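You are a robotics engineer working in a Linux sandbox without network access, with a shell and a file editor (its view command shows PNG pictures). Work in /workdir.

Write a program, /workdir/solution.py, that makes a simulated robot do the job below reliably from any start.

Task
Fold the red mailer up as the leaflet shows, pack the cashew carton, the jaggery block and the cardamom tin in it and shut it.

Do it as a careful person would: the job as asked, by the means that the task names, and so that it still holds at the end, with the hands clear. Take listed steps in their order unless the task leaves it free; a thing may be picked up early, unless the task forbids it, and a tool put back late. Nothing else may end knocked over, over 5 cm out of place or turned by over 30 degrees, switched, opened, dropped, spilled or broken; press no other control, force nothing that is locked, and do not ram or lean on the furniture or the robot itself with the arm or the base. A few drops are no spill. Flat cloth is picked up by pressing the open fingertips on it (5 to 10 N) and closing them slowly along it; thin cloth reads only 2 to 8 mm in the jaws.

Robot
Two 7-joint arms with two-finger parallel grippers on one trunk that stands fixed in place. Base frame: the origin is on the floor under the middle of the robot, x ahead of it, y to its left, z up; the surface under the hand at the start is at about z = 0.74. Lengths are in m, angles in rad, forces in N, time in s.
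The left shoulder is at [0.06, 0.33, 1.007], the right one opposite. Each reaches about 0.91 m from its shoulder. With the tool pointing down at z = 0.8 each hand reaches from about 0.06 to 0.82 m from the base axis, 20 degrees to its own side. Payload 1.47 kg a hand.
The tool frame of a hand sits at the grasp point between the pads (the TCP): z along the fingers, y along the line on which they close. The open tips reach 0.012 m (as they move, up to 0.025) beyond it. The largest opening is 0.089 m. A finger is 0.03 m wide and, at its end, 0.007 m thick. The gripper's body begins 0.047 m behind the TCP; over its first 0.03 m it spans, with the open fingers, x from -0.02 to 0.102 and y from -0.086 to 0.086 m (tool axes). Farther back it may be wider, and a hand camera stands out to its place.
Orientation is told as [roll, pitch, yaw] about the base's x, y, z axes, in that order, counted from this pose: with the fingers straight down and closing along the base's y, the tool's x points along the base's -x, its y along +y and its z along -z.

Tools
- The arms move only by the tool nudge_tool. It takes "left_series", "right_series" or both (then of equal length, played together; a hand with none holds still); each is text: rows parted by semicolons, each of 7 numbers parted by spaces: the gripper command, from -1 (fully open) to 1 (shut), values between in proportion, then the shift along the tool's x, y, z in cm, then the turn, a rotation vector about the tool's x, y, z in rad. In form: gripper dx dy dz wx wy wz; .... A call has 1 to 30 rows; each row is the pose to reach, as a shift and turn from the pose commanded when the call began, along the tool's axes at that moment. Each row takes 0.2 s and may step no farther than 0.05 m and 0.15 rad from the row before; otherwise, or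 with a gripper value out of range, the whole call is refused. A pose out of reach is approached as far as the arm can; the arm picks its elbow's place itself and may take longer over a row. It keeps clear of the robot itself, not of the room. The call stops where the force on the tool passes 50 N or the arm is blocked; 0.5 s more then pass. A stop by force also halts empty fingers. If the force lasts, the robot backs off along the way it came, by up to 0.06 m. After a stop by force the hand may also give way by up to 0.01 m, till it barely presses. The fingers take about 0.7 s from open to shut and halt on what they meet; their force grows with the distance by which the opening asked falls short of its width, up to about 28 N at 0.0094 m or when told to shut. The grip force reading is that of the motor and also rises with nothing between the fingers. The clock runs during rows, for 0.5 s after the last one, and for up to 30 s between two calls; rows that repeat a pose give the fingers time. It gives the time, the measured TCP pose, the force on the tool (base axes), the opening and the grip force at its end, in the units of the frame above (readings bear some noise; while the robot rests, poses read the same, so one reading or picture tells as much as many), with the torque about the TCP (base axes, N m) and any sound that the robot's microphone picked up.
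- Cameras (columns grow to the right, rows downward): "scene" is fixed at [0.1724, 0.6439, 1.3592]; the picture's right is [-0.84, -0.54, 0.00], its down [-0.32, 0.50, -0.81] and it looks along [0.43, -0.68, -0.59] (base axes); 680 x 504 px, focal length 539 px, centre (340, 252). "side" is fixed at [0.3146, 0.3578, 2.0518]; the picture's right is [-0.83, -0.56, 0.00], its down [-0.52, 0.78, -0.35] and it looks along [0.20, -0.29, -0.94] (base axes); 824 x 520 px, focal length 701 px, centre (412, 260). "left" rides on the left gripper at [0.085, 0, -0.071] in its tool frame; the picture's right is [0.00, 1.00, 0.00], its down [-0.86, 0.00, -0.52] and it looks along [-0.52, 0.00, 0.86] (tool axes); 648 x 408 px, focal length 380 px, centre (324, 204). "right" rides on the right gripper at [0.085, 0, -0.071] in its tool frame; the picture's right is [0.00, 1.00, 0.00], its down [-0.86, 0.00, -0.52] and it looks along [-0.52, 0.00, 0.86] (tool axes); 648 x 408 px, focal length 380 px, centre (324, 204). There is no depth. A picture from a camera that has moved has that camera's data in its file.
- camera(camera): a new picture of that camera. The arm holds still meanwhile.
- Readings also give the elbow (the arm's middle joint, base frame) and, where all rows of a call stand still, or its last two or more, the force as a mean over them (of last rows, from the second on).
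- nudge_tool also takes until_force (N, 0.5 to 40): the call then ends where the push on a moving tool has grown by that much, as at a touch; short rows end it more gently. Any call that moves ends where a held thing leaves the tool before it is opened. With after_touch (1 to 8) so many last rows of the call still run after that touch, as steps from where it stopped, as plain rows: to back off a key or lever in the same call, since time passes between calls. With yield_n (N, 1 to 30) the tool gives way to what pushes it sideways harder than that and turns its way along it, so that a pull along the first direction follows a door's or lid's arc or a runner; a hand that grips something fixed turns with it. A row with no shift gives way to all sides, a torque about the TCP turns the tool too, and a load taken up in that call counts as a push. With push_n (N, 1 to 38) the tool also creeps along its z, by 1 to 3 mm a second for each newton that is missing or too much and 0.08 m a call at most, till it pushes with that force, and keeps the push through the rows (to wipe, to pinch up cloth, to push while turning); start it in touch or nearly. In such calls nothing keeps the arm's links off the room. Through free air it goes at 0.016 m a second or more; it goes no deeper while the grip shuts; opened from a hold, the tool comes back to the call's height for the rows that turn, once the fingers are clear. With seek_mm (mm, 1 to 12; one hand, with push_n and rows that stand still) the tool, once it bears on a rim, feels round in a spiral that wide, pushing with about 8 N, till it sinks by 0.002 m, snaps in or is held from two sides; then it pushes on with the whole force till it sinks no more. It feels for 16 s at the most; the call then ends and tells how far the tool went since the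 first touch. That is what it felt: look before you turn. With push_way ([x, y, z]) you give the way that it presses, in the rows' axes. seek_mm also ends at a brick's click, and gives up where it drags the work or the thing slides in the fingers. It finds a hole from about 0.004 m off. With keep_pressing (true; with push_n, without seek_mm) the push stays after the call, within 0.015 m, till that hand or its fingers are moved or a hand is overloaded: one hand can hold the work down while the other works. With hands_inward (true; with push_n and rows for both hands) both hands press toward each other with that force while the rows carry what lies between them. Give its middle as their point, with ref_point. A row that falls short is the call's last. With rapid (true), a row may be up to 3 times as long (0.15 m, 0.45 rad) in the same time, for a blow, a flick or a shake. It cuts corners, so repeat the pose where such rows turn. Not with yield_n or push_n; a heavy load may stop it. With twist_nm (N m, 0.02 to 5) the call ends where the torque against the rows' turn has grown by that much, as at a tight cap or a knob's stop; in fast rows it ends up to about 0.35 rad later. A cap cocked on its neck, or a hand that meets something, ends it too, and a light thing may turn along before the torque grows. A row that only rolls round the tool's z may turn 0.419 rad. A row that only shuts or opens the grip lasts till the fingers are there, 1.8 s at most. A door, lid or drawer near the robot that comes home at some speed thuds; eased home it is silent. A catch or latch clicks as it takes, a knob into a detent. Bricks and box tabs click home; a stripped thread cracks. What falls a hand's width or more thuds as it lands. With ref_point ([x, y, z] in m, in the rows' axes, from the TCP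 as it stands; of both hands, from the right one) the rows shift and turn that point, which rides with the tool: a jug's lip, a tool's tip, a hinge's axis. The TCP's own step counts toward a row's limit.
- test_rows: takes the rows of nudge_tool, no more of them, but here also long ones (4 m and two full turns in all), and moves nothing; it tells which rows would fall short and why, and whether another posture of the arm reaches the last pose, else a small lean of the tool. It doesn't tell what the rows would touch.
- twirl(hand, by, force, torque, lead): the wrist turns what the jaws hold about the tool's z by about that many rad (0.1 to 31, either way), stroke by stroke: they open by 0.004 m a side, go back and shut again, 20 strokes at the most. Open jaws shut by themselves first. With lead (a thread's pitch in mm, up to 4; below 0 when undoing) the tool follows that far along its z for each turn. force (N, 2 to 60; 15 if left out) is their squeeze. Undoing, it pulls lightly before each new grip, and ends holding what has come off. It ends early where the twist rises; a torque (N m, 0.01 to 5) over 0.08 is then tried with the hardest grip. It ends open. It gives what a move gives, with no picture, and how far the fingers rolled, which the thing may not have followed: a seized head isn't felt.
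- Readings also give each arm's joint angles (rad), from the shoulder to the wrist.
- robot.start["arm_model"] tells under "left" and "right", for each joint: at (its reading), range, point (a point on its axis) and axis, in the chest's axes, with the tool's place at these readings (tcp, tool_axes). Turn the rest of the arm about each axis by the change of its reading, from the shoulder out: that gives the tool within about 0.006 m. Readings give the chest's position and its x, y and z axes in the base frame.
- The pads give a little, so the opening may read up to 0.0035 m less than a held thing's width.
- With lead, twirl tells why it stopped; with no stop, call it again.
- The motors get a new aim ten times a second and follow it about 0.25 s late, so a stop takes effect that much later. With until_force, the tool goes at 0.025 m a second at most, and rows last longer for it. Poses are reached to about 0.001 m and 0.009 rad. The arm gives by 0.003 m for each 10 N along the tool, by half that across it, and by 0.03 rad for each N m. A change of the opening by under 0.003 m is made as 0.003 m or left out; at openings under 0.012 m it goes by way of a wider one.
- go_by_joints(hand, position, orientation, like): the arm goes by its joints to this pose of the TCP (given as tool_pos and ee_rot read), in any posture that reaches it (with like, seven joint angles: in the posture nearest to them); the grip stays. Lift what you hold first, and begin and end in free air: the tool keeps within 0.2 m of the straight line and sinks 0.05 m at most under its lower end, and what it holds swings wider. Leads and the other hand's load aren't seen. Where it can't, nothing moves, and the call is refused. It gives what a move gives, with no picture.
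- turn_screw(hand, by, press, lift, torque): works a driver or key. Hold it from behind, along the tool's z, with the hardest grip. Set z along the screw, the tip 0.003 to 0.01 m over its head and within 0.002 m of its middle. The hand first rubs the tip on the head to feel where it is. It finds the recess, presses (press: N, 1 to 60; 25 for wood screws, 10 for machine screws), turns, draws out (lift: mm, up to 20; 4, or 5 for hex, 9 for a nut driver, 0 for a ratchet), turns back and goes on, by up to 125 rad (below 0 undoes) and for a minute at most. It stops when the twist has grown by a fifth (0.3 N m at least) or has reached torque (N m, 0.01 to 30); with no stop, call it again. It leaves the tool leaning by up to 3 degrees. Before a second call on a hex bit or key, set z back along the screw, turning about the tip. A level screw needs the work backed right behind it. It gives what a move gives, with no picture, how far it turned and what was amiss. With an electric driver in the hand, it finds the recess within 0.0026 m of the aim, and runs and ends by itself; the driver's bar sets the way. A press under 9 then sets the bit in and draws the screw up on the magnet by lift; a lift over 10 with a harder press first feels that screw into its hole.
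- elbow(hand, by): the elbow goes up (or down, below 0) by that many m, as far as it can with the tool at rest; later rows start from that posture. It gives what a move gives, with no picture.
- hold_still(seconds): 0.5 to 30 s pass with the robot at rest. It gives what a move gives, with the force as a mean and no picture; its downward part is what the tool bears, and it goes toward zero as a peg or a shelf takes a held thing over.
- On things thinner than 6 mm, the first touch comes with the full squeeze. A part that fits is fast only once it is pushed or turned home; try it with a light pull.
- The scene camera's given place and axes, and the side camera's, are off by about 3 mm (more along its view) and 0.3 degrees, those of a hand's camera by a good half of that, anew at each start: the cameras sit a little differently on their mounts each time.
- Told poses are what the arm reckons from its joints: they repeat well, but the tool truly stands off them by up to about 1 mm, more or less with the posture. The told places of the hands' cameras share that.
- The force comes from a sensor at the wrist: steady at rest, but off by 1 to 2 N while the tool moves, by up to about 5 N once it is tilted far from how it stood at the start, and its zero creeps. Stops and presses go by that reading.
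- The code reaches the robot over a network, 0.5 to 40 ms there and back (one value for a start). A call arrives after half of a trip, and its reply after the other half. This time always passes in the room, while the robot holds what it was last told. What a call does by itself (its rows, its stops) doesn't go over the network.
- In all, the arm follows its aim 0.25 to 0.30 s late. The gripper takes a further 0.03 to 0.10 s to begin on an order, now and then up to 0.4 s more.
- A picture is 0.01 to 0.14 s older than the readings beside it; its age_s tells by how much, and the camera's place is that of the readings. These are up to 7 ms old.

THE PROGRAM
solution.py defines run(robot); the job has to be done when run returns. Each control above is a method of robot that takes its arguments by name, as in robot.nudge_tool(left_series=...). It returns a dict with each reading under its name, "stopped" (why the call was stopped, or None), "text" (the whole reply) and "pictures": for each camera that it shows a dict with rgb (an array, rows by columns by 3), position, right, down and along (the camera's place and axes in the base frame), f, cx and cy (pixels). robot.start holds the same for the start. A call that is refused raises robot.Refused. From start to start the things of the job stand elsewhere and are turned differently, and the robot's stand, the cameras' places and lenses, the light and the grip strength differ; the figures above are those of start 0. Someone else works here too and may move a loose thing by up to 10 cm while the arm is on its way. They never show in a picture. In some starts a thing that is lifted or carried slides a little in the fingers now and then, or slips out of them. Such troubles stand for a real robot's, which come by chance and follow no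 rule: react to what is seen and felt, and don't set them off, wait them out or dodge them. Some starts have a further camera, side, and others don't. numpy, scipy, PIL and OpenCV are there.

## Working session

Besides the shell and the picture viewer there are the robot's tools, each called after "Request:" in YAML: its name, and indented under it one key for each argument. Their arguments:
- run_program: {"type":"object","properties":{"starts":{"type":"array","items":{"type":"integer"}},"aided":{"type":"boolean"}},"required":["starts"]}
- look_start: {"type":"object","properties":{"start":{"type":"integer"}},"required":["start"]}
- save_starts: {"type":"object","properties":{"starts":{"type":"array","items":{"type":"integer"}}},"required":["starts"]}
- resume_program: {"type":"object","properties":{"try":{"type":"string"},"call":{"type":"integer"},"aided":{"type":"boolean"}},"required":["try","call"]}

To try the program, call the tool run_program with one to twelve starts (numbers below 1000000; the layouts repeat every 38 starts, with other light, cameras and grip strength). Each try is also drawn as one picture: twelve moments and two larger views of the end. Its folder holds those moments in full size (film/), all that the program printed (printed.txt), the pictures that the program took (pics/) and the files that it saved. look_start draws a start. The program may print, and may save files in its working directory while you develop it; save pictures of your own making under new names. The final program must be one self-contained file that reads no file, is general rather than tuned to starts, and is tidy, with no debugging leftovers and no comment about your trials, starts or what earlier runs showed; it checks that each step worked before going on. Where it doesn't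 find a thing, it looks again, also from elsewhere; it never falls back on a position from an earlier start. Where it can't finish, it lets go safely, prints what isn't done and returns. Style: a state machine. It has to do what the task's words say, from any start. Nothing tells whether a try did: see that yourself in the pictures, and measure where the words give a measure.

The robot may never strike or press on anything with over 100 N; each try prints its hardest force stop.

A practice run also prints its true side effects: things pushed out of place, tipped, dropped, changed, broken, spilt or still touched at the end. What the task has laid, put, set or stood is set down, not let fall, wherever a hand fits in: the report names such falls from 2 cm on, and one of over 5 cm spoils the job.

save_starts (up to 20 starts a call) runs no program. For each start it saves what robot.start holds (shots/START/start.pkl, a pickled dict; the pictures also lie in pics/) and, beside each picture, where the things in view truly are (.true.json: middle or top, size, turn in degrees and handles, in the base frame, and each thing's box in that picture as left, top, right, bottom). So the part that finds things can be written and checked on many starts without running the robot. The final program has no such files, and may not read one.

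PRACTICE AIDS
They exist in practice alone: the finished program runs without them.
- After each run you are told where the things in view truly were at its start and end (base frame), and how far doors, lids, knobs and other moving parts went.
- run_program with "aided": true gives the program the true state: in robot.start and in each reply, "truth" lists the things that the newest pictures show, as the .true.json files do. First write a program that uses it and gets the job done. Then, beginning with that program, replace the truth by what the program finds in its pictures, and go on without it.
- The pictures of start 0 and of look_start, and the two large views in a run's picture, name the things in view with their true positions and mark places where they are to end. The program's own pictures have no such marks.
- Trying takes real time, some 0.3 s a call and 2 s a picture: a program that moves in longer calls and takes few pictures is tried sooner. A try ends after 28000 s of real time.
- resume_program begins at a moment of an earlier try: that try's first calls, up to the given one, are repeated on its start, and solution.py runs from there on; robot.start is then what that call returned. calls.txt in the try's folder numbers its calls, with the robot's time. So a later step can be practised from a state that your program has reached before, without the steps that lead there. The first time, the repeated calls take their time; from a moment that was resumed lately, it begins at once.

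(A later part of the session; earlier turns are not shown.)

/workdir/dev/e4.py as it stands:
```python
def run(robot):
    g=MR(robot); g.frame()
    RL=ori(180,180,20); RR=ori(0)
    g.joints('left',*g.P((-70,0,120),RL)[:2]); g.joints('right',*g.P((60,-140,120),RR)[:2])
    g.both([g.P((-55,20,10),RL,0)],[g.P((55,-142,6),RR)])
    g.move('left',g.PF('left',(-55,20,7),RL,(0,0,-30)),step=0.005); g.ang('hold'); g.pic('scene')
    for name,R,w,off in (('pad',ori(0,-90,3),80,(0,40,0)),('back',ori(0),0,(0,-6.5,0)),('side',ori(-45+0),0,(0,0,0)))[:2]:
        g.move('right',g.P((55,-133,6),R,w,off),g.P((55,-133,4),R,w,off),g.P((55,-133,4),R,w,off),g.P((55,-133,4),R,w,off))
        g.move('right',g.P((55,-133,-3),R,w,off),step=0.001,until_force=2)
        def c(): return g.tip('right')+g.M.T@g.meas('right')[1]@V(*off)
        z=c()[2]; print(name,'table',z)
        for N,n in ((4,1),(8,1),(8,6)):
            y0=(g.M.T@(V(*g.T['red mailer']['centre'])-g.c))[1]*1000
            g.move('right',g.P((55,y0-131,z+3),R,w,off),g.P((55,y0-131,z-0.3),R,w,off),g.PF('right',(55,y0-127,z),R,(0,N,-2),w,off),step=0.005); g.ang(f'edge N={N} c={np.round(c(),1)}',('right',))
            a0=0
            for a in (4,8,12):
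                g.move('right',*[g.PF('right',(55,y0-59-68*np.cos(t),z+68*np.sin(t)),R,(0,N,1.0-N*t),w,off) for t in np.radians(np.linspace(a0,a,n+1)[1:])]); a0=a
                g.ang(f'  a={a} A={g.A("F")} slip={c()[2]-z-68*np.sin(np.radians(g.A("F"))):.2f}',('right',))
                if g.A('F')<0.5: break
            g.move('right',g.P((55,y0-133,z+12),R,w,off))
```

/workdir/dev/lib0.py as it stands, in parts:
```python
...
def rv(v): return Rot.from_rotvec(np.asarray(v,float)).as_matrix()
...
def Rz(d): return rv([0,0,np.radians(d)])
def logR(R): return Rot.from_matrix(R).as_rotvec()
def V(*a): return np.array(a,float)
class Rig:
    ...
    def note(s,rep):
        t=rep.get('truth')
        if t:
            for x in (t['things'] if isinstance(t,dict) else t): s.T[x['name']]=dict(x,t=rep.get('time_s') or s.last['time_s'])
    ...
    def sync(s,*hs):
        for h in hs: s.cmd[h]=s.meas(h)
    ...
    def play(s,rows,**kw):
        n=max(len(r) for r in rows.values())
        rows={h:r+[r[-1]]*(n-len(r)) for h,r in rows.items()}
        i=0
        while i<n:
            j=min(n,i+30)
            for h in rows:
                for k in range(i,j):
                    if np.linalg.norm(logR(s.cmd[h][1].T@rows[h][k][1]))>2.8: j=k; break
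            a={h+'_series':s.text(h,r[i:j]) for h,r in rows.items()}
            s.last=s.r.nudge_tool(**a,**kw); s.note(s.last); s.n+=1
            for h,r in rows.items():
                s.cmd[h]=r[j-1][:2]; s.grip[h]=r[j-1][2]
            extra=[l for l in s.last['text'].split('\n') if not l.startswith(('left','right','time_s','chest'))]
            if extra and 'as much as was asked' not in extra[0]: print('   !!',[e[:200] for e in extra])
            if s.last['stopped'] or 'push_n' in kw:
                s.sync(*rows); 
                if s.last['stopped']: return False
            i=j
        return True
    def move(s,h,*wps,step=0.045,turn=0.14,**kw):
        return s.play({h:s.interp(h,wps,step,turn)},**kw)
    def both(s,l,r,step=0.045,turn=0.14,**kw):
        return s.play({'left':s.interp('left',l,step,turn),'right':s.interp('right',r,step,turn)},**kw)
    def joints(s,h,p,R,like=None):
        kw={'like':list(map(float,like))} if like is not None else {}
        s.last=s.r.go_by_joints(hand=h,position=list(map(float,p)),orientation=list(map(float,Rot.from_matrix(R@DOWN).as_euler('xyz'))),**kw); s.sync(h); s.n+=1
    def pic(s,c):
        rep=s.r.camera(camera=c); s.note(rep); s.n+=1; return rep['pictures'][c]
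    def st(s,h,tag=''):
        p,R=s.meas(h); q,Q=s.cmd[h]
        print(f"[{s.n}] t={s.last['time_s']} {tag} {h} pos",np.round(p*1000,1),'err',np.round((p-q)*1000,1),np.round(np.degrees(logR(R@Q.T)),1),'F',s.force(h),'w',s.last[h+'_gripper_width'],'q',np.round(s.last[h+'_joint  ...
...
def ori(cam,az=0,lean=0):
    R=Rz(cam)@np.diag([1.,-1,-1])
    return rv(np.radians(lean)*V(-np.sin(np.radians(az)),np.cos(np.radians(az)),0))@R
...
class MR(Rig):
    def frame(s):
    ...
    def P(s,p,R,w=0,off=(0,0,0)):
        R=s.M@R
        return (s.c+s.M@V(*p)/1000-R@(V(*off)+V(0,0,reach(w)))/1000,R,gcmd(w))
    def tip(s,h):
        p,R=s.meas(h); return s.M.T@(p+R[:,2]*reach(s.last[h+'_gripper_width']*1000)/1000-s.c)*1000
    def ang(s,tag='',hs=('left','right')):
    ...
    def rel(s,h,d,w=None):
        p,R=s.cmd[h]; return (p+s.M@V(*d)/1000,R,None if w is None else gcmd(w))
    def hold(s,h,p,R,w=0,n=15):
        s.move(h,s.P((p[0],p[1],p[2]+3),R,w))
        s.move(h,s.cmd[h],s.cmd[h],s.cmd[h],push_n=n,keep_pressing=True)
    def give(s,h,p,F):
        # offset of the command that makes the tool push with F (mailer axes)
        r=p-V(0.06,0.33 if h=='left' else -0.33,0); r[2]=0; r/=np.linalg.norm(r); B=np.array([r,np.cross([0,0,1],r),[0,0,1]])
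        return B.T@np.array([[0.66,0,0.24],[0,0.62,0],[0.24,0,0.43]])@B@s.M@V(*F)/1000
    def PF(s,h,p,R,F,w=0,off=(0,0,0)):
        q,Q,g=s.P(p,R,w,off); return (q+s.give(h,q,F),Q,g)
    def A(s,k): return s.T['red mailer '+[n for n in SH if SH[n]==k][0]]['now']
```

```bash
cd /workdir; grep -v "'stops so far: 1, the hardest at 50 N'\]" runs/008_start36/printed.txt | head -12
```

```text
frame [502.  130.4 740. ] -90.6 5
[4] hold l[-54.5 19. 7.7] F[1.6 -1.9 22.2] r[55.6 -143. 6.2] F[0.3 0.8 0.6] m[0 0 1] y-0 t0
   !! ['stops so far: 1, the hardest at 50 N', 'stopped in row 3 (left hand): the force on the tool passed its limit at 50 N (the readings are from after the stop); the commanded pose is now the measured one']
   !! ['stops so far: 1, the hardest at 50 N', "stopped in row 15 (right hand): the force on the tool changed by as much as was asked; the commanded pose now lies on the row's line, as far along as the tool got"]
pad table 0.9221974931033816
[8] edge N=4 c=[55.2 -126. 1.1] r[55.2 -86. 3. ] F[0.1 -0.4 2.5] m[-1 0 2] y-0 t0
[9] a=4 A=0.1 slip=5.19 r[54.6 -85.2 8.6] F[0.2 1. 0.1] m[-1 2 2] y1 t0
[11] edge N=8 c=[55. -121.1 1.3] r[54.9 -81.1 3.5] F[-0.2 0.1 0.7] m[-1 5 2] y1 t0
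[12] a=4 A=0.1 slip=5.39 r[54.5 -80.3 8.8] F[0.4 0.8 0.2] m[-1 6 2] y1 t0
[14] edge N=8 c=[55.1 -117. 1. ] r[55. -77. 3.2] F[0.3 -0.6 0.6] m[-1 9 2] y2 t0
[15] a=4 A=0.7 slip=5.02 r[54.6 -75.9 9.1] F[-0.2 0.6 0.2] m[-1 10 2] y1 t0 F=1
[16] a=8 A=0.7 slip=9.52 r[54.8 -75.6 13.6] F[0.2 0.8 0.3] m[-1 10 2] y1 t0 F=1
```

```bash
cd /workdir; python3 - <<'E'
s=open('dev/lib0.py').read()
s=s.replace("('left','right','time_s','chest')","('left','right','time_s','chest','stops so far')")
s=s.replace("""        s.move(h,s.cmd[h],s.cmd[h],s.cmd[h],push_n=n,keep_pressing=True)
""","""        q,Q=s.cmd[h]; way=list(map(float,Q.T@V(0,0,-1)))
        s.move(h,(q-V(0,0,0.015),Q),step=0.003,until_force=3)
        q,Q=s.cmd[h]; d=s.give(h,q,(0,0,-n))*V(1,1,0)*0.7
        s.move(h,*[(q+d*min(1,i/6),Q) for i in range(1,10)],push_n=n,push_way=way,keep_pressing=True)
""")
open('dev/lib0.py','w').write(s)
s=open('dev/e4.py').read()
s=s.replace("g.move('left',g.PF('left',(-55,20,7),RL,(0,0,-30)),step=0.005)","g.hold('left',(-55,20,8),RL,n=30)")
s=s.replace("c={np.round(c(),1)}',('right',))","c={np.round(c(),1)}')")
open('dev/e4.py','w').write(s)
E
cat dev/lib0.py dev/e4.py > solution.py
```

```text
(no output)
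```

Request:
run_program:
  starts: [36]
  aided: true

```text
start 36: the program ran to its end; ended at 51 s after 37 calls; force stops 0; side effects: parcel is still touched; picture: runs/009_start36/film.png
truly, at the start (base frame, m): red mailer middle [0.502, 0.13, 0.741], turned -91.0 degrees; cashew carton middle [0.606, -0.249, 0.758], turned 29.0 degrees; red mailer inside top [0.506, 0.13, 0.743], turned -91.0 degrees; jaggery block middle [0.657, -0.329, 0.758], turned 36.0 degrees; cardamom tin middle [0.556, -0.168, 0.758], turned 32.0 degrees; red mailer front wall middle [0.409, 0.132, 0.741], turned to 0.0 degrees (shut 90.0, open 0.0); red mailer right front ear middle [0.409, 0.015, 0.741], turned to -0.0 degrees (shut 90.0, open 0.0); red mailer left front ear middle [0.412, 0.248, 0.741], turned to -0.0 degrees (shut 90.0, open 0.0); red mailer right inner wall middle [0.499, -0.071, 0.741], turned to 0.0 degrees (shut 90.0, open 0.0); red mailer right outer wall middle [0.5, 0.003, 0.741], turned to -0.0 degrees (shut 90.0, open 0.0); red mailer left outer wall middle [0.503, 0.258, 0.741], turned to -0.0 degrees (shut 90.0, open 0.0); goods board middle [0.606, -0.249, 0.744], turned 32.0 degrees; red mailer right wall top middle [0.5, -0.034, 0.741], turned to 0.0 degrees (shut 90.0, open 0.0); red mailer left wall top middle [0.504, 0.295, 0.741], turned to 0.0 degrees (shut 90.0, open 0.0); red mailer back wall middle [0.595, 0.129, 0.741], turned to -0.0 degrees (shut 90.0, open 0.0); red mailer left inner wall middle [0.504, 0.332, 0.741], turned to 0.0 degrees (shut 90.0, open 0.0)
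truly, at the end (base frame, m): red mailer middle [0.505, 0.13, 0.741], turned -90.0 degrees; cashew carton middle [0.606, -0.249, 0.758], turned 29.0 degrees; red mailer inside top [0.509, 0.13, 0.743], turned -90.0 degrees; jaggery block middle [0.657, -0.329, 0.758], turned 36.0 degrees; cardamom tin middle [0.556, -0.168, 0.758], turned 32.0 degrees; red mailer left outer wall middle [0.504, 0.258, 0.742], turned to 0.0 degrees (shut 90.0, open 0.0); red mailer front wall middle [0.412, 0.13, 0.742], turned to 0.0 degrees (shut 90.0, open 0.0); red mailer right front ear middle [0.414, 0.014, 0.742], turned to 0.0 degrees (shut 90.0, open 0.0); red mailer left back ear middle [0.596, 0.247, 0.742], turned to 0.0 degrees (shut 90.0, open 0.0); red mailer back wall middle [0.598, 0.131, 0.742], turned to 0.0 degrees (shut 90.0, open 0.0); red mailer left wall top middle [0.504, 0.295, 0.742], turned to -0.0 degrees (shut 90.0, open 0.0); red mailer left front ear middle [0.412, 0.246, 0.742], turned to 0.0 degrees (shut 90.0, open 0.0); red mailer left inner wall middle [0.503, 0.332, 0.742], turned to -0.0 degrees (shut 90.0, open 0.0); red mailer right outer wall middle [0.505, 0.003, 0.742], turned to 0.0 degrees (shut 90.0, open 0.0); red mailer left lid wing middle [0.689, 0.239, 0.742], turned to 0.0 degrees (shut 90.0, open 0.0); red mailer lid middle [0.689, 0.132, 0.742], turned to -0.0 degrees (shut 90.0, open 0.0)
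truly, parts that move: red mailer front wall turns from 90 (shut) to 0 (open) degrees: 0 at the start, 0 to 7.2 on the way, 0 at the end; red mailer right front ear turns from 90 (shut) to 0 (open) degrees: -0 at the start, -0 to -0 on the way, 0 at the end; red mailer left front ear turns from 90 (shut) to 0 (open) degrees: -0 at the start, -0 to -0 on the way, 0 at the end; red mailer right inner wall turns from 90 (shut) to 0 (open) degrees: 0 at the start, 0 to 0 on the way, 0 at the end; red mailer right outer wall turns from 90 (shut) to 0 (open) degrees: -0 at the start, -0 to -0 on the way, 0 at the end; red mailer left outer wall turns from 90 (shut) to 0 (open) degrees: -0 at the start, -0 to -0 on the way, 0 at the end; red mailer right wall top turns from 90 (shut) to 0 (open) degrees: 0 at the start, 0 to 0 on the way, 0 at the end; red mailer left wall top turns from 90 (shut) to 0 (open) degrees: 0 at the start, 0 to 0 on the way, -0 at the end
frame [502.  130.4 740. ] -90.6 5
[6] hold l[-54.4 20.2 7.5] F[1.3 -6.4 29.8] r[55.1 -142.2 6.7] F[0.4 0.8 0.3] m[0 0 1] y-0 t0
pad table 1.4364839242981944
[10] edge N=4 c=[55.2 -125.9 0.9] l[-54.5 20.2 7.5] F[1.1 -6.6 29.9] r[55.3 -86. 2.9] F[1.1 -3.9 0.7] m[0 0 1] y-0 t0
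[11] a=4 A=3.9 slip=-0.20 r[55.4 -85.7 7.7] F[0.9 -3.1 -0.9] m[0 0 1] y-0 t0 F=4
[12] a=8 A=0.1 slip=10.36 r[55.5 -82.9 14. ] F[0.2 0.6 -0.1] m[0 0 1] y-0 t0
[14] edge N=8 c=[55.1 -125.2 1.2] l[-54.6 20.5 7.5] F[1.4 -5.9 29.1] r[55.1 -85.3 3. ] F[1.9 -5.1 1. ] m[0 0 1] y-0 t0
[15] a=4 A=3.9 slip=-0.37 r[55.6 -84.3 7.5] F[3.3 -5.1 -0.8] m[0 1 1] y1 t0 F=4
[16] a=8 A=7.2 slip=0.01 r[55.7 -83.9 11.8] F[1.4 -3.2 -1.3] m[0 1 1] y1 t0 F=7
[17] a=12 A=0.1 slip=14.58 r[55.3 -80.1 18.3] F[0.2 0.5 0.5] m[0 1 1] y1 t0
[19] edge N=8 c=[54.9 -121.4 3.7] l[-54.6 20.9 7.4] F[1.1 -5.5 28.9] r[55. -81.4 5.6] F[0.6 -1. 3.5] m[0 1 1] y1 t0
[20] a=4 A=-0.0 slip=6.30 r[54.4 -80.3 9.9] F[0.4 0.4 -0.2] m[0 1 1] y1 t0
back table 0.7262081673064357
[24] edge N=4 c=[54.5 -125.3 0.5] l[-54.7 21. 7.4] F[1.3 -5. 28.6] r[54.5 -131.8 0.5] F[0.7 -2.3 2.8] m[0 1 1] y1 t0
[25] a=4 A=4.0 slip=-0.10 r[54.7 -131.3 5.4] F[-0.3 -1.8 -0.9] m[0 1 1] y1 t0 F=4
[26] a=8 A=0.3 slip=9.80 r[55.4 -129.5 10.9] F[0.2 0.6 0.3] m[0 1 1] y1 t0
[28] edge N=8 c=[55.4 -124.7 0.5] l[-54.7 21. 7.4] F[1.2 -5. 28.7] r[55.4 -131.2 0.6] F[2.6 -6.4 3.4] m[0 1 1] y1 t0
[29] a=4 A=2.9 slip=-0.12 r[55.9 -130. 4.1] F[2.7 -5.3 -0.7] m[0 2 1] y1 t0 F=3
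[30] a=8 A=6.8 slip=-0.23 r[55.8 -129.7 8.6] F[2.3 -4. -1.2] m[0 2 1] y1 t0 F=7
[31] a=12 A=0.0 slip=14.56 r[54.3 -126. 15.3] F[0.1 0.7 0.4] m[0 2 1] y1 t0
[33] edge N=8 c=[54.7 -123.6 0.7] l[-54.5 21.5 7.5] F[0.6 -5.2 30.3] r[54.8 -130.1 0.7] F[1.9 -4.6 2.5] m[0 2 1] y1 t0
[34] a=4 A=3.7 slip=-0.07 r[55.2 -129.6 5.1] F[1.7 -3.7 -0.7] m[0 2 1] y1 t0 F=4
[35] a=8 A=7.2 slip=-0.11 r[55.3 -129.1 9.2] F[0.8 -3.2 -1.4] m[0 3 1] y1 t0 F=7
[36] a=12 A=-0.0 slip=14.46 r[54.9 -125.1 15.2] F[0.2 0.5 -0.1] m[0 3 1] y1 t0
```

```bash
cd /workdir; cat > dev/e5.py <<'E'
def run(robot):
    g=MR(robot); g.frame()
    RL=ori(180,135,12); RR=ori(0)
    g.joints('left',*g.P((-70,0,120),RL)[:2]); g.joints('right',*g.P((60,-140,120),RR)[:2])
    g.both([g.P((20,35,10),RL,0)],[g.P((30,-138,4),RR)])
    g.hold('left',(20,35,6),RL,n=35); g.ang('hold'); g.pic('scene')
    g.move('right',g.P((30,-138,-3),RR),step=0.001,until_force=2)
    z=g.tip('right')[2]-0.3
    g.move('right',g.P((30,-130,z),RR),step=0.004)
    way=list(map(float,RR.T@V(0,1,0)))
    g.move('right',*[g.P((30,-62-68*np.cos(t),z+68*np.sin(t)),RR) for t in np.radians([0,0,0,2,5,8,12,16,20,24,28,32,36,40,44])],push_n=8,push_way=way); g.ang('lift')
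    g.move('right',g.rel('right',(0,-30,0))); g.ang('released')
    if g.A('F')<10: return
    RL=ori(180,180,20)
    g.move('left',g.rel('left',(0,0,15)),g.P((-65,40,15),RL)); g.frame(); g.hold('left',(-65,40,8),RL,n=25); g.pic('scene')
    R2=ori(0,-90,35)
    g.move('right',g.P((55,-145,5),R2))
    def on(a,r,R): return g.P((55,-59-r*np.cos(np.radians(a))-1.4*np.sin(np.radians(a)),1.4+r*np.sin(np.radians(a))-1.4*np.cos(np.radians(a))),R,off=(0,-6,0))
    g.move('right',g.P((55,-125,5),R2)); g.ang('under')
    prev=15
    for top in (70,90,105,120,135,150):
        g.move('right',*[on(a,58,R2) for a in np.linspace(prev,top,8)]); g.ang(f'fold {top}',('right',))
        prev=max(15,top-50)
        g.move('right',*[on(a,58,R2) for a in np.linspace(top,prev,4)]); g.ang(f'back',('right',))
    g.last=robot.hold_still(seconds=10); g.note(g.last); g.ang('later'); g.pic('scene')
E
cat dev/lib0.py dev/e5.py > solution.py
```

```text
(no output)
```

Request:
run_program:
  starts: [36]
  aided: true

```text
start 36: the program ran to its end; ended at 26 s after 11 calls; force stops 0; side effects: parcel is still touched; picture: runs/010_start36/film.png
truly, at the start (base frame, m): red mailer middle [0.502, 0.13, 0.741], turned -91.0 degrees; cashew carton middle [0.606, -0.249, 0.758], turned 29.0 degrees; red mailer inside top [0.506, 0.13, 0.743], turned -91.0 degrees; jaggery block middle [0.657, -0.329, 0.758], turned 36.0 degrees; cardamom tin middle [0.556, -0.168, 0.758], turned 32.0 degrees; red mailer front wall middle [0.409, 0.132, 0.741], turned to 0.0 degrees (shut 90.0, open 0.0); red mailer right front ear middle [0.409, 0.015, 0.741], turned to -0.0 degrees (shut 90.0, open 0.0); red mailer left front ear middle [0.412, 0.248, 0.741], turned to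 -0.0 degrees (shut 90.0, open 0.0); red mailer right inner wall middle [0.499, -0.071, 0.741], turned to 0.0 degrees (shut 90.0, open 0.0); red mailer right outer wall middle [0.5, 0.003, 0.741], turned to -0.0 degrees (shut 90.0, open 0.0); red mailer left outer wall middle [0.503, 0.258, 0.741], turned to -0.0 degrees (shut 90.0, open 0.0); goods board middle [0.606, -0.249, 0.744], turned 32.0 degrees; red mailer right wall top middle [0.5, -0.034, 0.741], turned to 0.0 degrees (shut 90.0, open 0.0); red mailer left wall top middle [0.504, 0.295, 0.741], turned to 0.0 degrees (shut 90.0, open 0.0); red mailer back wall middle [0.595, 0.129, 0.741], turned to -0.0 degrees (shut 90.0, open 0.0); red mailer left inner wall middle [0.504, 0.332, 0.741], turned to 0.0 degrees (shut 90.0, open 0.0)
truly, at the end (base frame, m): red mailer middle [0.502, 0.13, 0.741], turned -91.0 degrees; cashew carton middle [0.606, -0.249, 0.758], turned 29.0 degrees; red mailer inside top [0.506, 0.13, 0.743], turned -91.0 degrees; jaggery block middle [0.657, -0.329, 0.758], turned 36.0 degrees; cardamom tin middle [0.556, -0.168, 0.758], turned 32.0 degrees; red mailer back wall middle [0.595, 0.129, 0.741], turned to 0.0 degrees (shut 90.0, open 0.0); red mailer front wall middle [0.41, 0.131, 0.745], turned to 5.3 degrees (shut 90.0, open 0.0); red mailer right back ear middle [0.593, 0.013, 0.742], turned to 0.0 degrees (shut 90.0, open 0.0); red mailer right front ear middle [0.409, 0.015, 0.745], turned to 0.0 degrees (shut 90.0, open 0.0); red mailer right outer wall middle [0.501, 0.003, 0.741], turned to 0.0 degrees (shut 90.0, open 0.0); red mailer left back ear middle [0.595, 0.246, 0.742], turned to 0.0 degrees (shut 90.0, open 0.0); red mailer lid middle [0.687, 0.128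, 0.741], turned to -0.0 degrees (shut 90.0, open 0.0); red mailer left outer wall middle [0.504, 0.258, 0.741], turned to 0.0 degrees (shut 90.0, open 0.0); red mailer right wall top middle [0.5, -0.035, 0.742], turned to -0.0 degrees (shut 90.0, open 0.0); red mailer left front ear middle [0.412, 0.248, 0.745], turned to 0.0 degrees (shut 90.0, open 0.0); red mailer right lid wing middle [0.686, 0.021, 0.742], turned to 0.0 degrees (shut 90.0, open 0.0)
truly, parts that move: red mailer front wall turns from 90 (shut) to 0 (open) degrees: 0 at the start, 0 to 5.3 on the way, 5.3 at the end; red mailer right front ear turns from 90 (shut) to 0 (open) degrees: -0 at the start, -0 to -0 on the way, 0 at the end; red mailer left front ear turns from 90 (shut) to 0 (open) degrees: -0 at the start, -0 to -0 on the way, 0 at the end; red mailer right inner wall turns from 90 (shut) to 0 (open) degrees: 0 at the start, 0 to 0 on the way, 0 at the end; red mailer right outer wall turns from 90 (shut) to 0 (open) degrees: -0 at the start, -0 to -0 on the way, 0 at the end; red mailer left outer wall turns from 90 (shut) to 0 (open) degrees: -0 at the start, -0 to -0 on the way, 0 at the end; red mailer right wall top turns from 90 (shut) to 0 (open) degrees: 0 at the start, 0 to 0 on the way, -0 at the end; red mailer left wall top turns from 90 (shut) to 0 (open) degrees: 0 at the start, 0 to 0 on the way, 0 at the end
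frame [502.  130.4 740. ] -90.6 5
[6] hold l[20.2 34.2 4.4] F[-1. -7.7 34.9] r[30.1 -139.2 3.5] F[0.3 0.9 0.3] m[0 0 1] y-0 t0
[10] lift l[20.3 34.4 4.5] F[-1. -7.3 34.8] r[29.9 -105.3 47.7] F[-0. 0.9 0.1] m[0 0 1] y-0 t0 F=5
[11] released l[20.2 34.4 4.5] F[-1.1 -7.2 34.5] r[30.1 -134.1 47.8] F[-0. 0.6 0. ] m[0 0 1] y-0 t0 F=5
```

```bash
cd /workdir; cat > dev/e5.py <<'E'
def run(robot):
    g=MR(robot); g.pic('scene'); g.frame()
    RL=ori(180,135,12); RR=ori(0); z=1.0
    g.move('right',g.P((30,-138,z),RR)); g.sync('right'); g.ang('down')
    g.move('right',g.P((30,-130,z),RR),step=0.004)
    way=list(map(float,RR.T@V(0,1,0)))
    a0=5
    for a1 in (15,25,35,45,55):
        q,Q=g.cmd['right']
        g.move('right',*[(q+g.M@V(0,68*(np.cos(np.radians(a0))-np.cos(t)),68*(np.sin(t)-np.sin(np.radians(a0))))/1000,Q) for t in np.radians(np.linspace(a0,a1,6))],push_n=7,push_way=way,keep_pressing=True); g.ang('lift'); a0=a1
    g.move('right',g.rel('right',(0,-40,0))); g.sync('right'); g.ang('released')
    if g.A('F')<10: return
    RL=ori(180,180,20)
    g.sync('left'); g.move('left',g.rel('left',(0,0,20))); g.st('left'); g.sync('left'); g.move('left',g.P((-65,40,15),RL)); g.frame(); g.hold('left',(-65,40,8),RL,n=25); g.pic('scene')
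    R2=ori(0,-90,35)
    g.move('right',g.P((55,-145,5),R2))
    def on(a,r,R): return g.P((55,-59-r*np.cos(np.radians(a))-1.4*np.sin(np.radians(a)),1.4+r*np.sin(np.radians(a))-1.4*np.cos(np.radians(a))),R,off=(0,-6,0))
    g.move('right',g.P((55,-125,5),R2)); g.ang('under')
    prev=15
    for top in (70,90,105,120,135,150):
        g.move('right',*[on(a,58,R2) for a in np.linspace(prev,top,8)]); g.ang(f'fold {top}',('right',))
        prev=max(15,top-60)
        g.move('right',*[on(a,58,R2) for a in np.linspace(top,prev,4)]); g.ang(f'back',('right',))
    g.last=robot.hold_still(seconds=10); g.note(g.last); g.ang('later'); g.pic('scene')
E
cat dev/lib0.py dev/e5.py > solution.py
```

```text
(no output)
```

Request:
resume_program:
  try: "010_start36"
  call: 11
  aided: true

```text
start 36: the program ran to its end; ended at 81 s after 31 calls; force stops 0; side effects: parcel is still touched; parcel front is still touched; picture: runs/011_start36/film.png
truly, at the start (base frame, m): red mailer middle [0.502, 0.13, 0.741], turned -91.0 degrees; cashew carton middle [0.606, -0.249, 0.758], turned 29.0 degrees; red mailer inside top [0.506, 0.13, 0.743], turned -91.0 degrees; jaggery block middle [0.657, -0.329, 0.758], turned 36.0 degrees; cardamom tin middle [0.556, -0.168, 0.758], turned 32.0 degrees; red mailer front wall middle [0.409, 0.132, 0.741], turned to 0.0 degrees (shut 90.0, open 0.0); red mailer right front ear middle [0.409, 0.015, 0.741], turned to -0.0 degrees (shut 90.0, open 0.0); red mailer left front ear middle [0.412, 0.248, 0.741], turned to -0.0 degrees (shut 90.0, open 0.0); red mailer right inner wall middle [0.499, -0.071, 0.741], turned to 0.0 degrees (shut 90.0, open 0.0); red mailer right outer wall middle [0.5, 0.003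, 0.741], turned to -0.0 degrees (shut 90.0, open 0.0); red mailer left outer wall middle [0.503, 0.258, 0.741], turned to -0.0 degrees (shut 90.0, open 0.0); goods board middle [0.606, -0.249, 0.744], turned 32.0 degrees; red mailer right wall top middle [0.5, -0.034, 0.741], turned to 0.0 degrees (shut 90.0, open 0.0); red mailer left wall top middle [0.504, 0.295, 0.741], turned to 0.0 degrees (shut 90.0, open 0.0); red mailer back wall middle [0.595, 0.129, 0.741], turned to -0.0 degrees (shut 90.0, open 0.0); red mailer left inner wall middle [0.504, 0.332, 0.741], turned to 0.0 degrees (shut 90.0, open 0.0)
truly, at the end (base frame, m): red mailer middle [0.506, 0.13, 0.741], turned -88.0 degrees; cashew carton middle [0.606, -0.249, 0.758], turned 29.0 degrees; red mailer inside top [0.51, 0.13, 0.743], turned -88.0 degrees; jaggery block middle [0.657, -0.329, 0.758], turned 36.0 degrees; cardamom tin middle [0.556, -0.168, 0.758], turned 32.0 degrees; red mailer front wall middle [0.443, 0.128, 0.775], turned to 84.1 degrees (shut 90.0, open 0.0); red mailer left outer wall middle [0.501, 0.257, 0.741], turned to 0.0 degrees (shut 90.0, open 0.0); red mailer left back ear middle [0.593, 0.249, 0.742], turned to 1.0 degrees (shut 90.0, open 0.0); red mailer right front ear middle [0.447, 0.011, 0.774], turned to -0.8 degrees (shut 90.0, open 0.0); red mailer back wall middle [0.599, 0.133, 0.741], turned to 0.0 degrees (shut 90.0, open 0.0); red mailer left wall top middle [0.5, 0.295, 0.742], turned to 0.0 degrees (shut 90.0, open 0.0); red mailer left front ear middle [0.439, 0.244, 0.774], turned to -0.8 degrees (shut 90.0, open 0.0); red mailer left inner wall middle [0.499, 0.331, 0.742], turned to 0.0 degrees (shut 90.0, open 0.0); red mailer right outer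 wall middle [0.51, 0.003, 0.742], turned to 0.1 degrees (shut 90.0, open 0.0); red mailer left lid wing middle [0.687, 0.244, 0.742], turned to 0.8 degrees (shut 90.0, open 0.0); red mailer right wall top middle [0.512, -0.035, 0.742], turned to -0.1 degrees (shut 90.0, open 0.0)
truly, parts that move: red mailer front wall turns from 90 (shut) to 0 (open) degrees: 0 at the start, 0 to 141.1 on the way, 84.1 at the end; red mailer right front ear turns from 90 (shut) to 0 (open) degrees: -0 at the start, -10.8 to -0 on the way, -0.8 at the end; red mailer left front ear turns from 90 (shut) to 0 (open) degrees: -0 at the start, -10.8 to -0 on the way, -0.8 at the end; red mailer right inner wall turns from 90 (shut) to 0 (open) degrees: 0 at the start, 0 to 0 on the way, 0 at the end; red mailer right outer wall turns from 90 (shut) to 0 (open) degrees: -0 at the start, -0 to 0.1 on the way, 0.1 at the end; red mailer left outer wall turns from 90 (shut) to 0 (open) degrees: -0 at the start, -0 to 1.3 on the way, 0 at the end; red mailer right wall top turns from 90 (shut) to 0 (open) degrees: 0 at the start, -0.1 to 0 on the way, -0.1 at the end; red mailer left wall top turns from 90 (shut) to 0 (open) degrees: 0 at the start, 0 to 0 on the way, 0 at the end
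frame [502.  130.4 740. ] -90.6 5
[2] down l[20.2 34.7 4.4] F[-0.9 -7.2 34.6] r[29.7 -137.7 1. ] F[0.4 1. 0.6] m[0 0 1] y-0 t0 F=4
[4] lift l[20.2 34.8 4.4] F[-0.9 -6.9 34.2] r[29.8 -131.5 10.5] F[1.4 -4.9 0.4] m[0 0 1] y-0 t0 F=12
[5] lift l[20.2 34.9 4.4] F[-0.9 -6.7 34.1] r[29.8 -128.2 21.2] F[1.4 -5.1 -1. ] m[0 0 1] y-0 t0 F=21
[6] lift l[20.2 34.9 4.4] F[-0.8 -6.4 34. ] r[29.8 -122.9 31.4] F[1. -7. 0.3] m[0 1 1] y-0 t0 F=31
[7] lift l[20.2 35. 4.4] F[-0.7 -6.5 34. ] r[29.6 -115.6 41.7] F[1.3 -5.1 0.7] m[0 1 1] y-0 t0 F=42
[8] lift l[20.2 35. 4.4] F[-0.9 -6.4 34. ] r[29.9 -106.4 50.1] F[1.4 -4.2 0.4] m[0 1 1] y-0 t0 F=52
[9] released l[20.2 35. 4.4] F[-0.8 -6.5 33.9] r[30.1 -143.6 50.8] F[0.1 0.3 0. ] m[0 1 1] y-0 t0 F=22
[10] t=38.3  left pos [535.6 116.3 769.9] err [ -4.5   2.9 -18.5] [-0.1  0.6 -0.1] F [ 1.1 -0.3  2.6] w 0.0 q [ 0.57  0.53 -0.23  1.93  0.42  0.82  1.62]
frame [500.2 132.4 740. ] -90.8 5
[17] under l[-64.8 38.7 7.3] F[-0.5 -5.8 26.2] r[54.5 -124.8 4.9] F[0.4 0.7 0.2] m[0 1 1] y-0 t0 F=22
[18] fold 70 r[56. -84.5 51.5] F[2. -1.6 -2. ] m[2 5 2] y3 t1 F=68 lbe=1 lO=1 lW=1
[19] back r[54.7 -120.3 12.3] F[0.5 -1.1 2.1] m[2 5 1] y3 t0 F=19 lbe=1 lO=1 lW=1
[20] fold 90 r[54. -65.8 57.1] F[-0.3 -2.8 1.2] m[2 5 1] y3 t0 F=82 lbe=1 lO=1 lW=1
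[21] back r[55.3 -114.4 25.6] F[-0. 0.4 -0.2] m[2 6 1] y3 t0 F=39 lbe=1 lO=1 lW=1
[22] fold 105 r[53.8 -49.8 56.7] F[-0.7 -1.7 3.3] m[2 6 1] y3 t0 F=97 lbe=1 lO=1 lW=1
[23] back r[55.8 -104.8 37.8] F[0.2 0.6 0.3] m[2 6 1] y3 t0 F=47 lbe=1 lO=1 lW=1
[24] fold 120 r[54.3 -35.9 50. ] F[-0.1 -1.7 2.6] m[2 6 1] y3 t0 F=112 lbe=1 lO=1 lW=1
[25] back r[55.1 -93. 47.8] F[0.5 0.8 0.2] m[2 6 1] y3 t0 F=55 lbe=1 lO=1 lW=1
[26] fold 135 r[54.4 -23.6 40.5] F[-0.3 -0.5 3.2] m[2 6 1] y3 t0 F=129 lbe=1 lW=1
[27] back r[55.4 -79.4 53.8] F[1.1 0.3 0.1] m[2 6 1] y3 t0 F=69 lbe=1 lW=1
[28] fold 150 r[54. -15.5 32.4] F[2.7 -6.5 10.5] m[2 6 1] y3 t0 F=141 lfe=-11 rfe=-11 lbe=1 lW=1
[29] back r[54.6 -65.3 55.6] F[0.8 -0.5 0.2] m[2 6 1] y3 t0 F=84 lfe=-1 rfe=-1 lbe=1 lW=1
[29] later l[-64. 40. 7.5] F[0.6 -2.7 24. ] r[54.5 -65.3 55.6] F[-0. 0.3 0.1] m[2 6 1] y3 t0 F=84 lfe=-1 rfe=-1 lbe=1 lW=1
```

```bash
cd /workdir; cat > dev/ik.py <<'E'
import sys; sys.path.insert(0,'/workdir/dev')
from lib0 import *
am=pickle.load(open('/workdir/dev/am.pkl','rb'))
def fk(m,q):
    R=np.eye(3); t=np.zeros(3); ax=[];pt=[]
    for i in range(7):
        a=np.array(m['axis'][i]); a=a/np.linalg.norm(a); p=np.array(m['point'][i])
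        ax.append(R@a); pt.append(R@p+t)
        Ri=rv(a*(q[i]-m['at'][i])); t=t+R@(p-Ri@p); R=R@Ri
    tcp=R@np.array(m['tcp'])+t
    J=np.array([np.r_[np.cross(a,tcp-p),a] for a,p in zip(ax,pt)]).T
    return tcp+V(0,0,1.007),R@np.array(m['tool_axes']).T,J,np.array(pt)+V(0,0,1.007)
def swivel(pt,side):
    s,e,w=pt[0],pt[3],pt[4]; a=(w-s)/np.linalg.norm(w-s); up=V(0,0,1)-a*a[2]; up/=np.linalg.norm(up); out=np.cross(a,up)*side
    return np.arctan2((e-s)@out,(e-s)@up)
def ik(h,p,R,sw,q0):
    m=am[h]; q=np.array(q0,float); side=1 if h=='right' else -1
    for i in range(80):
        P,Q,J,pt=fk(m,q); s0=swivel(pt,side)
        g=[(swivel(fk(m,q+1e-4*np.eye(7)[k])[3],side)-s0)/1e-4 if k<4 else 0 for k in range(7)]
        e=np.r_[p-P,0.3*logR(R@Q.T),0.1*(np.radians(sw)-s0)]; A=np.vstack([J[:3],0.3*J[3:],0.1*np.array(g)])
        dq=A.T@np.linalg.solve(A@A.T+1e-4*np.eye(7),e); q+=dq*min(1,0.3/np.abs(dq).max())
        if np.linalg.norm(e)<1e-4: break
    return q,np.linalg.norm(e)
if __name__=='__main__':
  M=Rz(-90)
  for c in (V(0.42,0.05,.74),V(0.505,0.25,.74)):
    print(c)
    for h,p,o in [('left',(-30,-135,0),(180,0,0)),('left',(0,310,0),(180,-90,18)),('left',(0,320,0),(-90,-90,18)),('left',(-250,0,0),(180,0,0)),('left',(-250,0,0),(-90,0,0)),('left',(-90,-10,30),(-90,-90,10)),('left',(-130,70,30),(180,180,42)),('left',(-50,40,20),(180,-130,28)),('left',(-50,-40,20),(180,130,28)),
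       ('right',(0,35,0),(0,-10,25)),('right',(250,0,0),(0,0,0)),('right',(250,0,0),(-90,0,0)),('right',(90,-10,30),(-90,-90,10)),('right',(130,70,30),(0,0,42)),('right',(50,40,20),(0,-50,28)),('right',(50,-40,20),(0,40,30))]:
        R=M@ori(*o); P=c+M@V(*p)/1000-R[:,2]*0.0245; s=''
        for sw in (10,40):
            q,e=ik(h,P,R,sw,[-0.6,0.5,1.0,1.8,-0.3,1.0,0]); q[6]=(q[6]+np.pi)%(2*np.pi)-np.pi; s+=f' {np.round(q,1)} {e:.3f}'
        print(h[0],p,o,' '.join(s.split()))
E
python3 dev/ik.py; python3 - <<'E'
import pickle,numpy as np
for s in range(0,38,3):
    d=pickle.load(open(f'/workdir/shots/{s}/start.pkl','rb'))
    print(s,*[(np.round(d[h+'_tool_pos'],2).tolist(),np.round(d[h+'_ee_rot'],1).tolist(),np.round(d[h+'_joint angles'],1).tolist()) for h in ('left','right')],d['chest position'],[ (p['rgb'].shape[1],round(p['f'])) for p in d['pictures'].values()])
E
```

```text
[0.42 0.05 0.74]
l (-30, -135, 0) (180, 0, 0) [-0.6 0.2 1.4 2.7 -0.4 0.4 2.7] 0.000 [-0.8 0.7 1.5 2.6 -1.1 0.8 -3.1] 0.000
l (0, 310, 0) (180, -90, 18) [ 0.3 0.9 0.2 1.3 -0.5 0.6 2.3] 0.000 [-0.1 1.1 0.8 1.3 -1.1 0.9 2.6] 0.000
l (0, 320, 0) (-90, -90, 18) [ 0.3 1. 0.2 1.3 -0.5 0.7 -2.4] 0.000 [-0. 1.1 0.8 1.2 -1.1 0.9 -2.2] 0.000
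l (-250, 0, 0) (180, 0, 0) [-1.1 0.2 1.1 2.6 -0.4 0.4 2. ] 0.000 [-1.4 0.7 1.4 2.6 -1.1 0.8 2.4] 0.000
l (-250, 0, 0) (-90, 0, 0) [-1.1 0.2 1.1 2.6 -0.4 0.4 -2.8] 0.000 [-1.4 0.7 1.4 2.6 -1.1 0.8 -2.3] 0.000
l (-90, -10, 30) (-90, -90, 10) [-0.9 0.2 1.3 2.6 -0.7 0.4 -2.1] 0.000 [-1. 0.7 1.5 2.5 -1.2 0.8 -1.7] 0.000
l (-130, 70, 30) (180, 180, 42) [-0.5 0.4 0.5 2.3 0.9 0.7 0.8] 0.000 [-1.1 0.8 1.2 2.4 0.1 0.5 1.4] 0.000
l (-50, 40, 20) (180, -130, 28) [-0.2 0.3 0.7 2.7 0.3 -0.2 1.8] 0.000 [-0.9 0.8 1.2 2.5 -1.8 0.4 -2.9] 0.000
l (-50, -40, 20) (180, 130, 28) [-0.2 0.3 0.6 2.3 0.4 0.8 1.7] 0.000 [-0.8 0.8 1.2 2.3 -0.4 0.8 2.2] 0.000
r (0, 35, 0) (0, -10, 25) [0.4 0.5 0.4 2.2 0.7 0.2 1.6] 0.000 [-0.4 0.9 1. 2.2 -1.1 0.3 2.9] 0.000
r (250, 0, 0) (0, 0, 0) [-0.6 0.2 0.9 2.6 -0.4 0.5 2.2] 0.000 [-1.1 0.7 1.3 2.5 -1.1 0.8 2.7] 0.000
r (250, 0, 0) (-90, 0, 0) [-0.6 0.2 0.9 2.6 -0.4 0.5 -2.5] 0.000 [-1.1 0.7 1.3 2.5 -1.1 0.8 -2. ] 0.000
r (90, -10, 30) (-90, -90, 10) [-0. 0.3 0.7 2.4 -0.6 0.5 -1.9] 0.000 [-0.6 0.7 1.3 2.3 -1.2 0.9 -1.6] 0.000
r (130, 70, 30) (0, 0, 42) [-0.2 0.4 0.5 2.3 1.1 0.6 0.9] 0.000 [-0.9 0.8 1.1 2.4 0.1 0.3 1.5] 0.000
r (50, 40, 20) (0, -50, 28) [ 0.5 0.4 0.4 2.2 1.8 -0.2 0.5] 0.000 [-0.6 0.8 1.1 2.3 -1.8 0.5 -2.8] 0.000
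r (50, -40, 20) (0, 40, 30) [0.1 0.4 0.5 2.2 0.5 0.7 1.7] 0.000 [-0.6 0.8 1.1 2.3 -0.3 0.6 2.3] 0.000
[0.505 0.25  0.74 ]
l (-30, -135, 0) (180, 0, 0) [-1.7 0.2 1.7 2.8 -0.4 0.4 2. ] 0.000 [-1.6 0.7 1.5 2.7 -1.1 0.8 2.5] 0.000
l (0, 310, 0) (180, -90, 18) [-0. 1.1 0.2 1.1 -0.3 0.7 1.9] 0.000 [-0.3 1.2 0.8 1.1 -1. 0.8 2.1] 0.000
l (0, 320, 0) (-90, -90, 18) [-0. 1.1 0.2 1. -0.3 0.7 -2.9] 0.000 [-0.3 1.2 0.7 1. -0.9 0.9 -2.6] 0.000
l (-250, 0, 0) (180, 0, 0) [-0.8 0.4 0.5 2.2 -0.3 0.6 1.4] 0.000 [-1.4 0.8 1.1 2.1 -1. 0.9 1.9] 0.000
l (-250, 0, 0) (-90, 0, 0) [-0.8 0.4 0.5 2.2 -0.3 0.6 3. ] 0.000 [-1.4 0.8 1.1 2.1 -1. 0.9 -2.8] 0.000
l (-90, -10, 30) (-90, -90, 10) [-1. 0.2 0.9 2.5 -0.5 0.3 -2.8] 0.000 [-1.5 0.7 1.4 2.4 -1.2 0.7 -2.3] 0.000
l (-130, 70, 30) (180, 180, 42) [-0.6 0.6 0.3 1.8 0.6 1.1 0.8] 0.000 [-1.2 0.9 0.9 1.8 -0. 1. 1.2] 0.000
l (-50, 40, 20) (180, -130, 28) [-0.6 0.3 0.6 2.4 1. 0.2 0.6] 0.000 [-1.3 0.8 1.1 2.4 -1.2 0.3 2.3] 0.000
l (-50, -40, 20) (180, 130, 28) [-0.5 0.4 0.4 2.1 0.1 1.1 1.4] 0.000 [-1.1 0.8 1.1 2.1 -0.4 1.1 1.9] 0.000
r (0, 35, 0) (0, -10, 25) [0.7 1. 0.2 1.3 0.2 0.5 2.2] 0.000 [ 0.3 1.2 0.8 1.2 -0.7 0.6 2.7] 0.000
r (250, 0, 0) (0, 0, 0) [ 0.3 0.6 0.3 1.9 -0.3 0.7 2.4] 0.000 [-0.2 0.9 1. 1.8 -0.9 1. 2.8] 0.000
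r (250, 0, 0) (-90, 0, 0) [ 0.3 0.6 0.3 1.9 -0.3 0.7 -2.3] 0.000 [-0.2 0.9 1. 1.8 -0.9 1. -1.9] 0.000
r (90, -10, 30) (-90, -90, 10) [ 0.7 0.8 0.3 1.5 -0.4 0.8 -2. ] 0.000 [ 0.3 1. 0.9 1.5 -1. 1.1 -1.7] 0.000
r (130, 70, 30) (0, 0, 42) [0.4 0.8 0.3 1.7 1. 0.5 1.3] 0.000 [-0.1 1. 0.9 1.7 -0. 0.3 1.9] 0.000
r (50, 40, 20) (0, -50, 28) [ 0.6 0.8 0.2 1.6 -0.7 0.3 2.9] 0.000 [ 0.2 1. 0.8 1.5 -1.4 0.6 -3.1] 0.000
r (50, -40, 20) (0, 40, 30) [0.6 0.9 0.2 1.4 0.4 0.9 2. ] 0.000 [ 0.2 1.1 0.8 1.4 -0.2 0.9 2.4] 0.000
0 ([0.48, 0.11, 1.03], [0.0, 0.0, 0.0], [0.4, -0.0, 0.1, 1.9, 0.0, 1.3, -2.7]) ([0.56, -0.31, 0.99], [0.0, 0.0, -0.0], [1.9, -0.7, -1.5, 1.8, -0.7, 1.4, -2.6]) [-0.0, 0.0, 1.007] [(680, 539), (648, 380), (648, 380), (824, 701)]
3 ([0.42, 0.19, 1.08], [0.0, 0.0, 0.0], [0.7, -0.3, -0.2, 2.0, -0.1, 1.4, -2.7]) ([0.59, -0.25, 0.97], [0.0, 0.0, 0.0], [-0.9, 0.7, 1.4, 1.7, -0.7, 1.4, -2.5]) [-0.0001, -0.0002, 1.0068] [(680, 450), (648, 380), (648, 380), (824, 422)]
6 ([0.44, 0.14, 0.99], [0.0, -0.0, 0.0], [0.7, -0.2, -0.2, 2.1, -0.0, 1.2, -2.6]) ([0.44, -0.24, 0.99], [0.0, 0.0, 0.0], [1.5, -0.6, -1.1, 2.2, -0.6, 1.3, -2.4]) [-0.0001, 0.0001, 1.0071] [(680, 487), (648, 380), (648, 380), (824, 437)]
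9 ([0.42, 0.19, 1.06], [0.0, 0.0, 0.0], [0.7, -0.3, -0.3, 2.1, -0.1, 1.4, -2.7]) ([0.43, -0.17, 1.04], [0.0, 0.0, 0.0], [1.4, -0.4, -0.9, 2.1, -0.3, 1.3, -2.4]) [0.0, -0.0001, 1.0069] [(680, 692), (648, 380), (648, 380), (824, 687)]
12 ([0.42, 0.19, 1.07], [0.0, 0.0, 0.0], [0.7, -0.3, -0.3, 2.1, -0.1, 1.4, -2.7]) ([0.41, -0.21, 1.02], [0.0, 0.0, 0.0], [1.4, -0.6, -0.8, 2.2, -0.4, 1.4, -2.4]) [-0.0, -0.0, 1.0071] [(680, 526), (648, 380), (648, 380), (824, 491)]
15 ([0.49, 0.21, 0.97], [0.0, 0.0, 0.0], [1.7, -0.4, -1.3, 2.1, -0.4, 1.2, -2.5]) ([0.51, -0.21, 0.99], [0.0, -0.0, 0.0], [-1.2, 0.5, 1.7, 2.0, -0.5, 1.3, -2.5]) [-0.0, 0.0001, 1.0072] [(680, 472), (648, 380), (648, 380), (824, 497)]
18 ([0.45, 0.1, 0.98], [0.0, -0.0, -0.0], [0.5, -0.1, 0.0, 2.1, 0.0, 1.1, -2.6]) ([0.38, -0.26, 1.07], [-0.0, 0.0, 0.0], [1.3, -0.8, -0.7, 2.2, -0.5, 1.6, -2.4]) [-0.0001, -0.0001, 1.0071] [(680, 539), (648, 380), (648, 380), (824, 513)]
21 ([0.44, 0.13, 0.98], [0.0, 0.0, 0.0], [0.7, -0.1, -0.2, 2.1, -0.0, 1.1, -2.6]) ([0.42, -0.2, 1.06], [0.0, -0.0, 0.0], [1.4, -0.6, -0.8, 2.1, -0.4, 1.4, -2.4]) [-0.0, 0.0002, 1.0071] [(680, 688), (648, 380), (648, 380), (824, 668)]
24 ([0.42, 0.2, 1.08], [-0.0, -0.0, 0.0], [0.7, -0.3, -0.3, 2.1, -0.1, 1.4, -2.7]) ([0.45, -0.2, 1.07], [0.0, 0.0, 0.0], [1.8, -0.7, -1.1, 1.9, -0.6, 1.6, -2.3]) [0.0002, 0.0, 1.0071] [(680, 692), (648, 380), (648, 380), (824, 521)]
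27 ([0.46, 0.05, 0.98], [0.0, -0.0, 0.0], [0.5, 0.0, 0.1, 1.9, -0.0, 1.2, -2.5]) ([0.38, -0.26, 1.08], [0.0, -0.0, -0.0], [1.3, -0.8, -0.7, 2.1, -0.5, 1.6, -2.4]) [-0.0001, -0.0, 1.0069] [(680, 692), (648, 380), (648, 380), (824, 556)]
30 ([0.4, 0.23, 1.04], [-0.0, -0.0, 0.0], [0.6, -0.5, -0.3, 2.3, -0.1, 1.3, -2.7]) ([0.42, -0.19, 1.02], [0.0, 0.0, 0.0], [1.4, -0.5, -0.9, 2.2, -0.4, 1.3, -2.4]) [0.0, -0.0001, 1.007] [(680, 531), (648, 380), (648, 380), (824, 447)]
33 ([0.45, 0.1, 0.98], [0.0, 0.0, 0.0], [0.5, -0.1, 0.1, 2.1, 0.0, 1.1, -2.6]) ([0.39, -0.24, 1.07], [0.0, 0.0, 0.0], [1.3, -0.7, -0.7, 2.1, -0.5, 1.6, -2.4]) [0.0, -0.0001, 1.0072] [(680, 692), (648, 380), (648, 380), (824, 401)]
36 ([0.37, 0.13, 1.07], [0.0, 0.0, 0.0], [1.1, -0.4, -0.4, 2.1, -0.2, 1.4, -2.4]) ([0.41, -0.21, 1.07], [0.0, 0.0, 0.0], [1.4, -0.6, -0.8, 2.1, -0.4, 1.5, -2.4]) [-0.0001, 0.0001, 1.0071] [(680, 692), (648, 380), (648, 380), (824, 556)]
```

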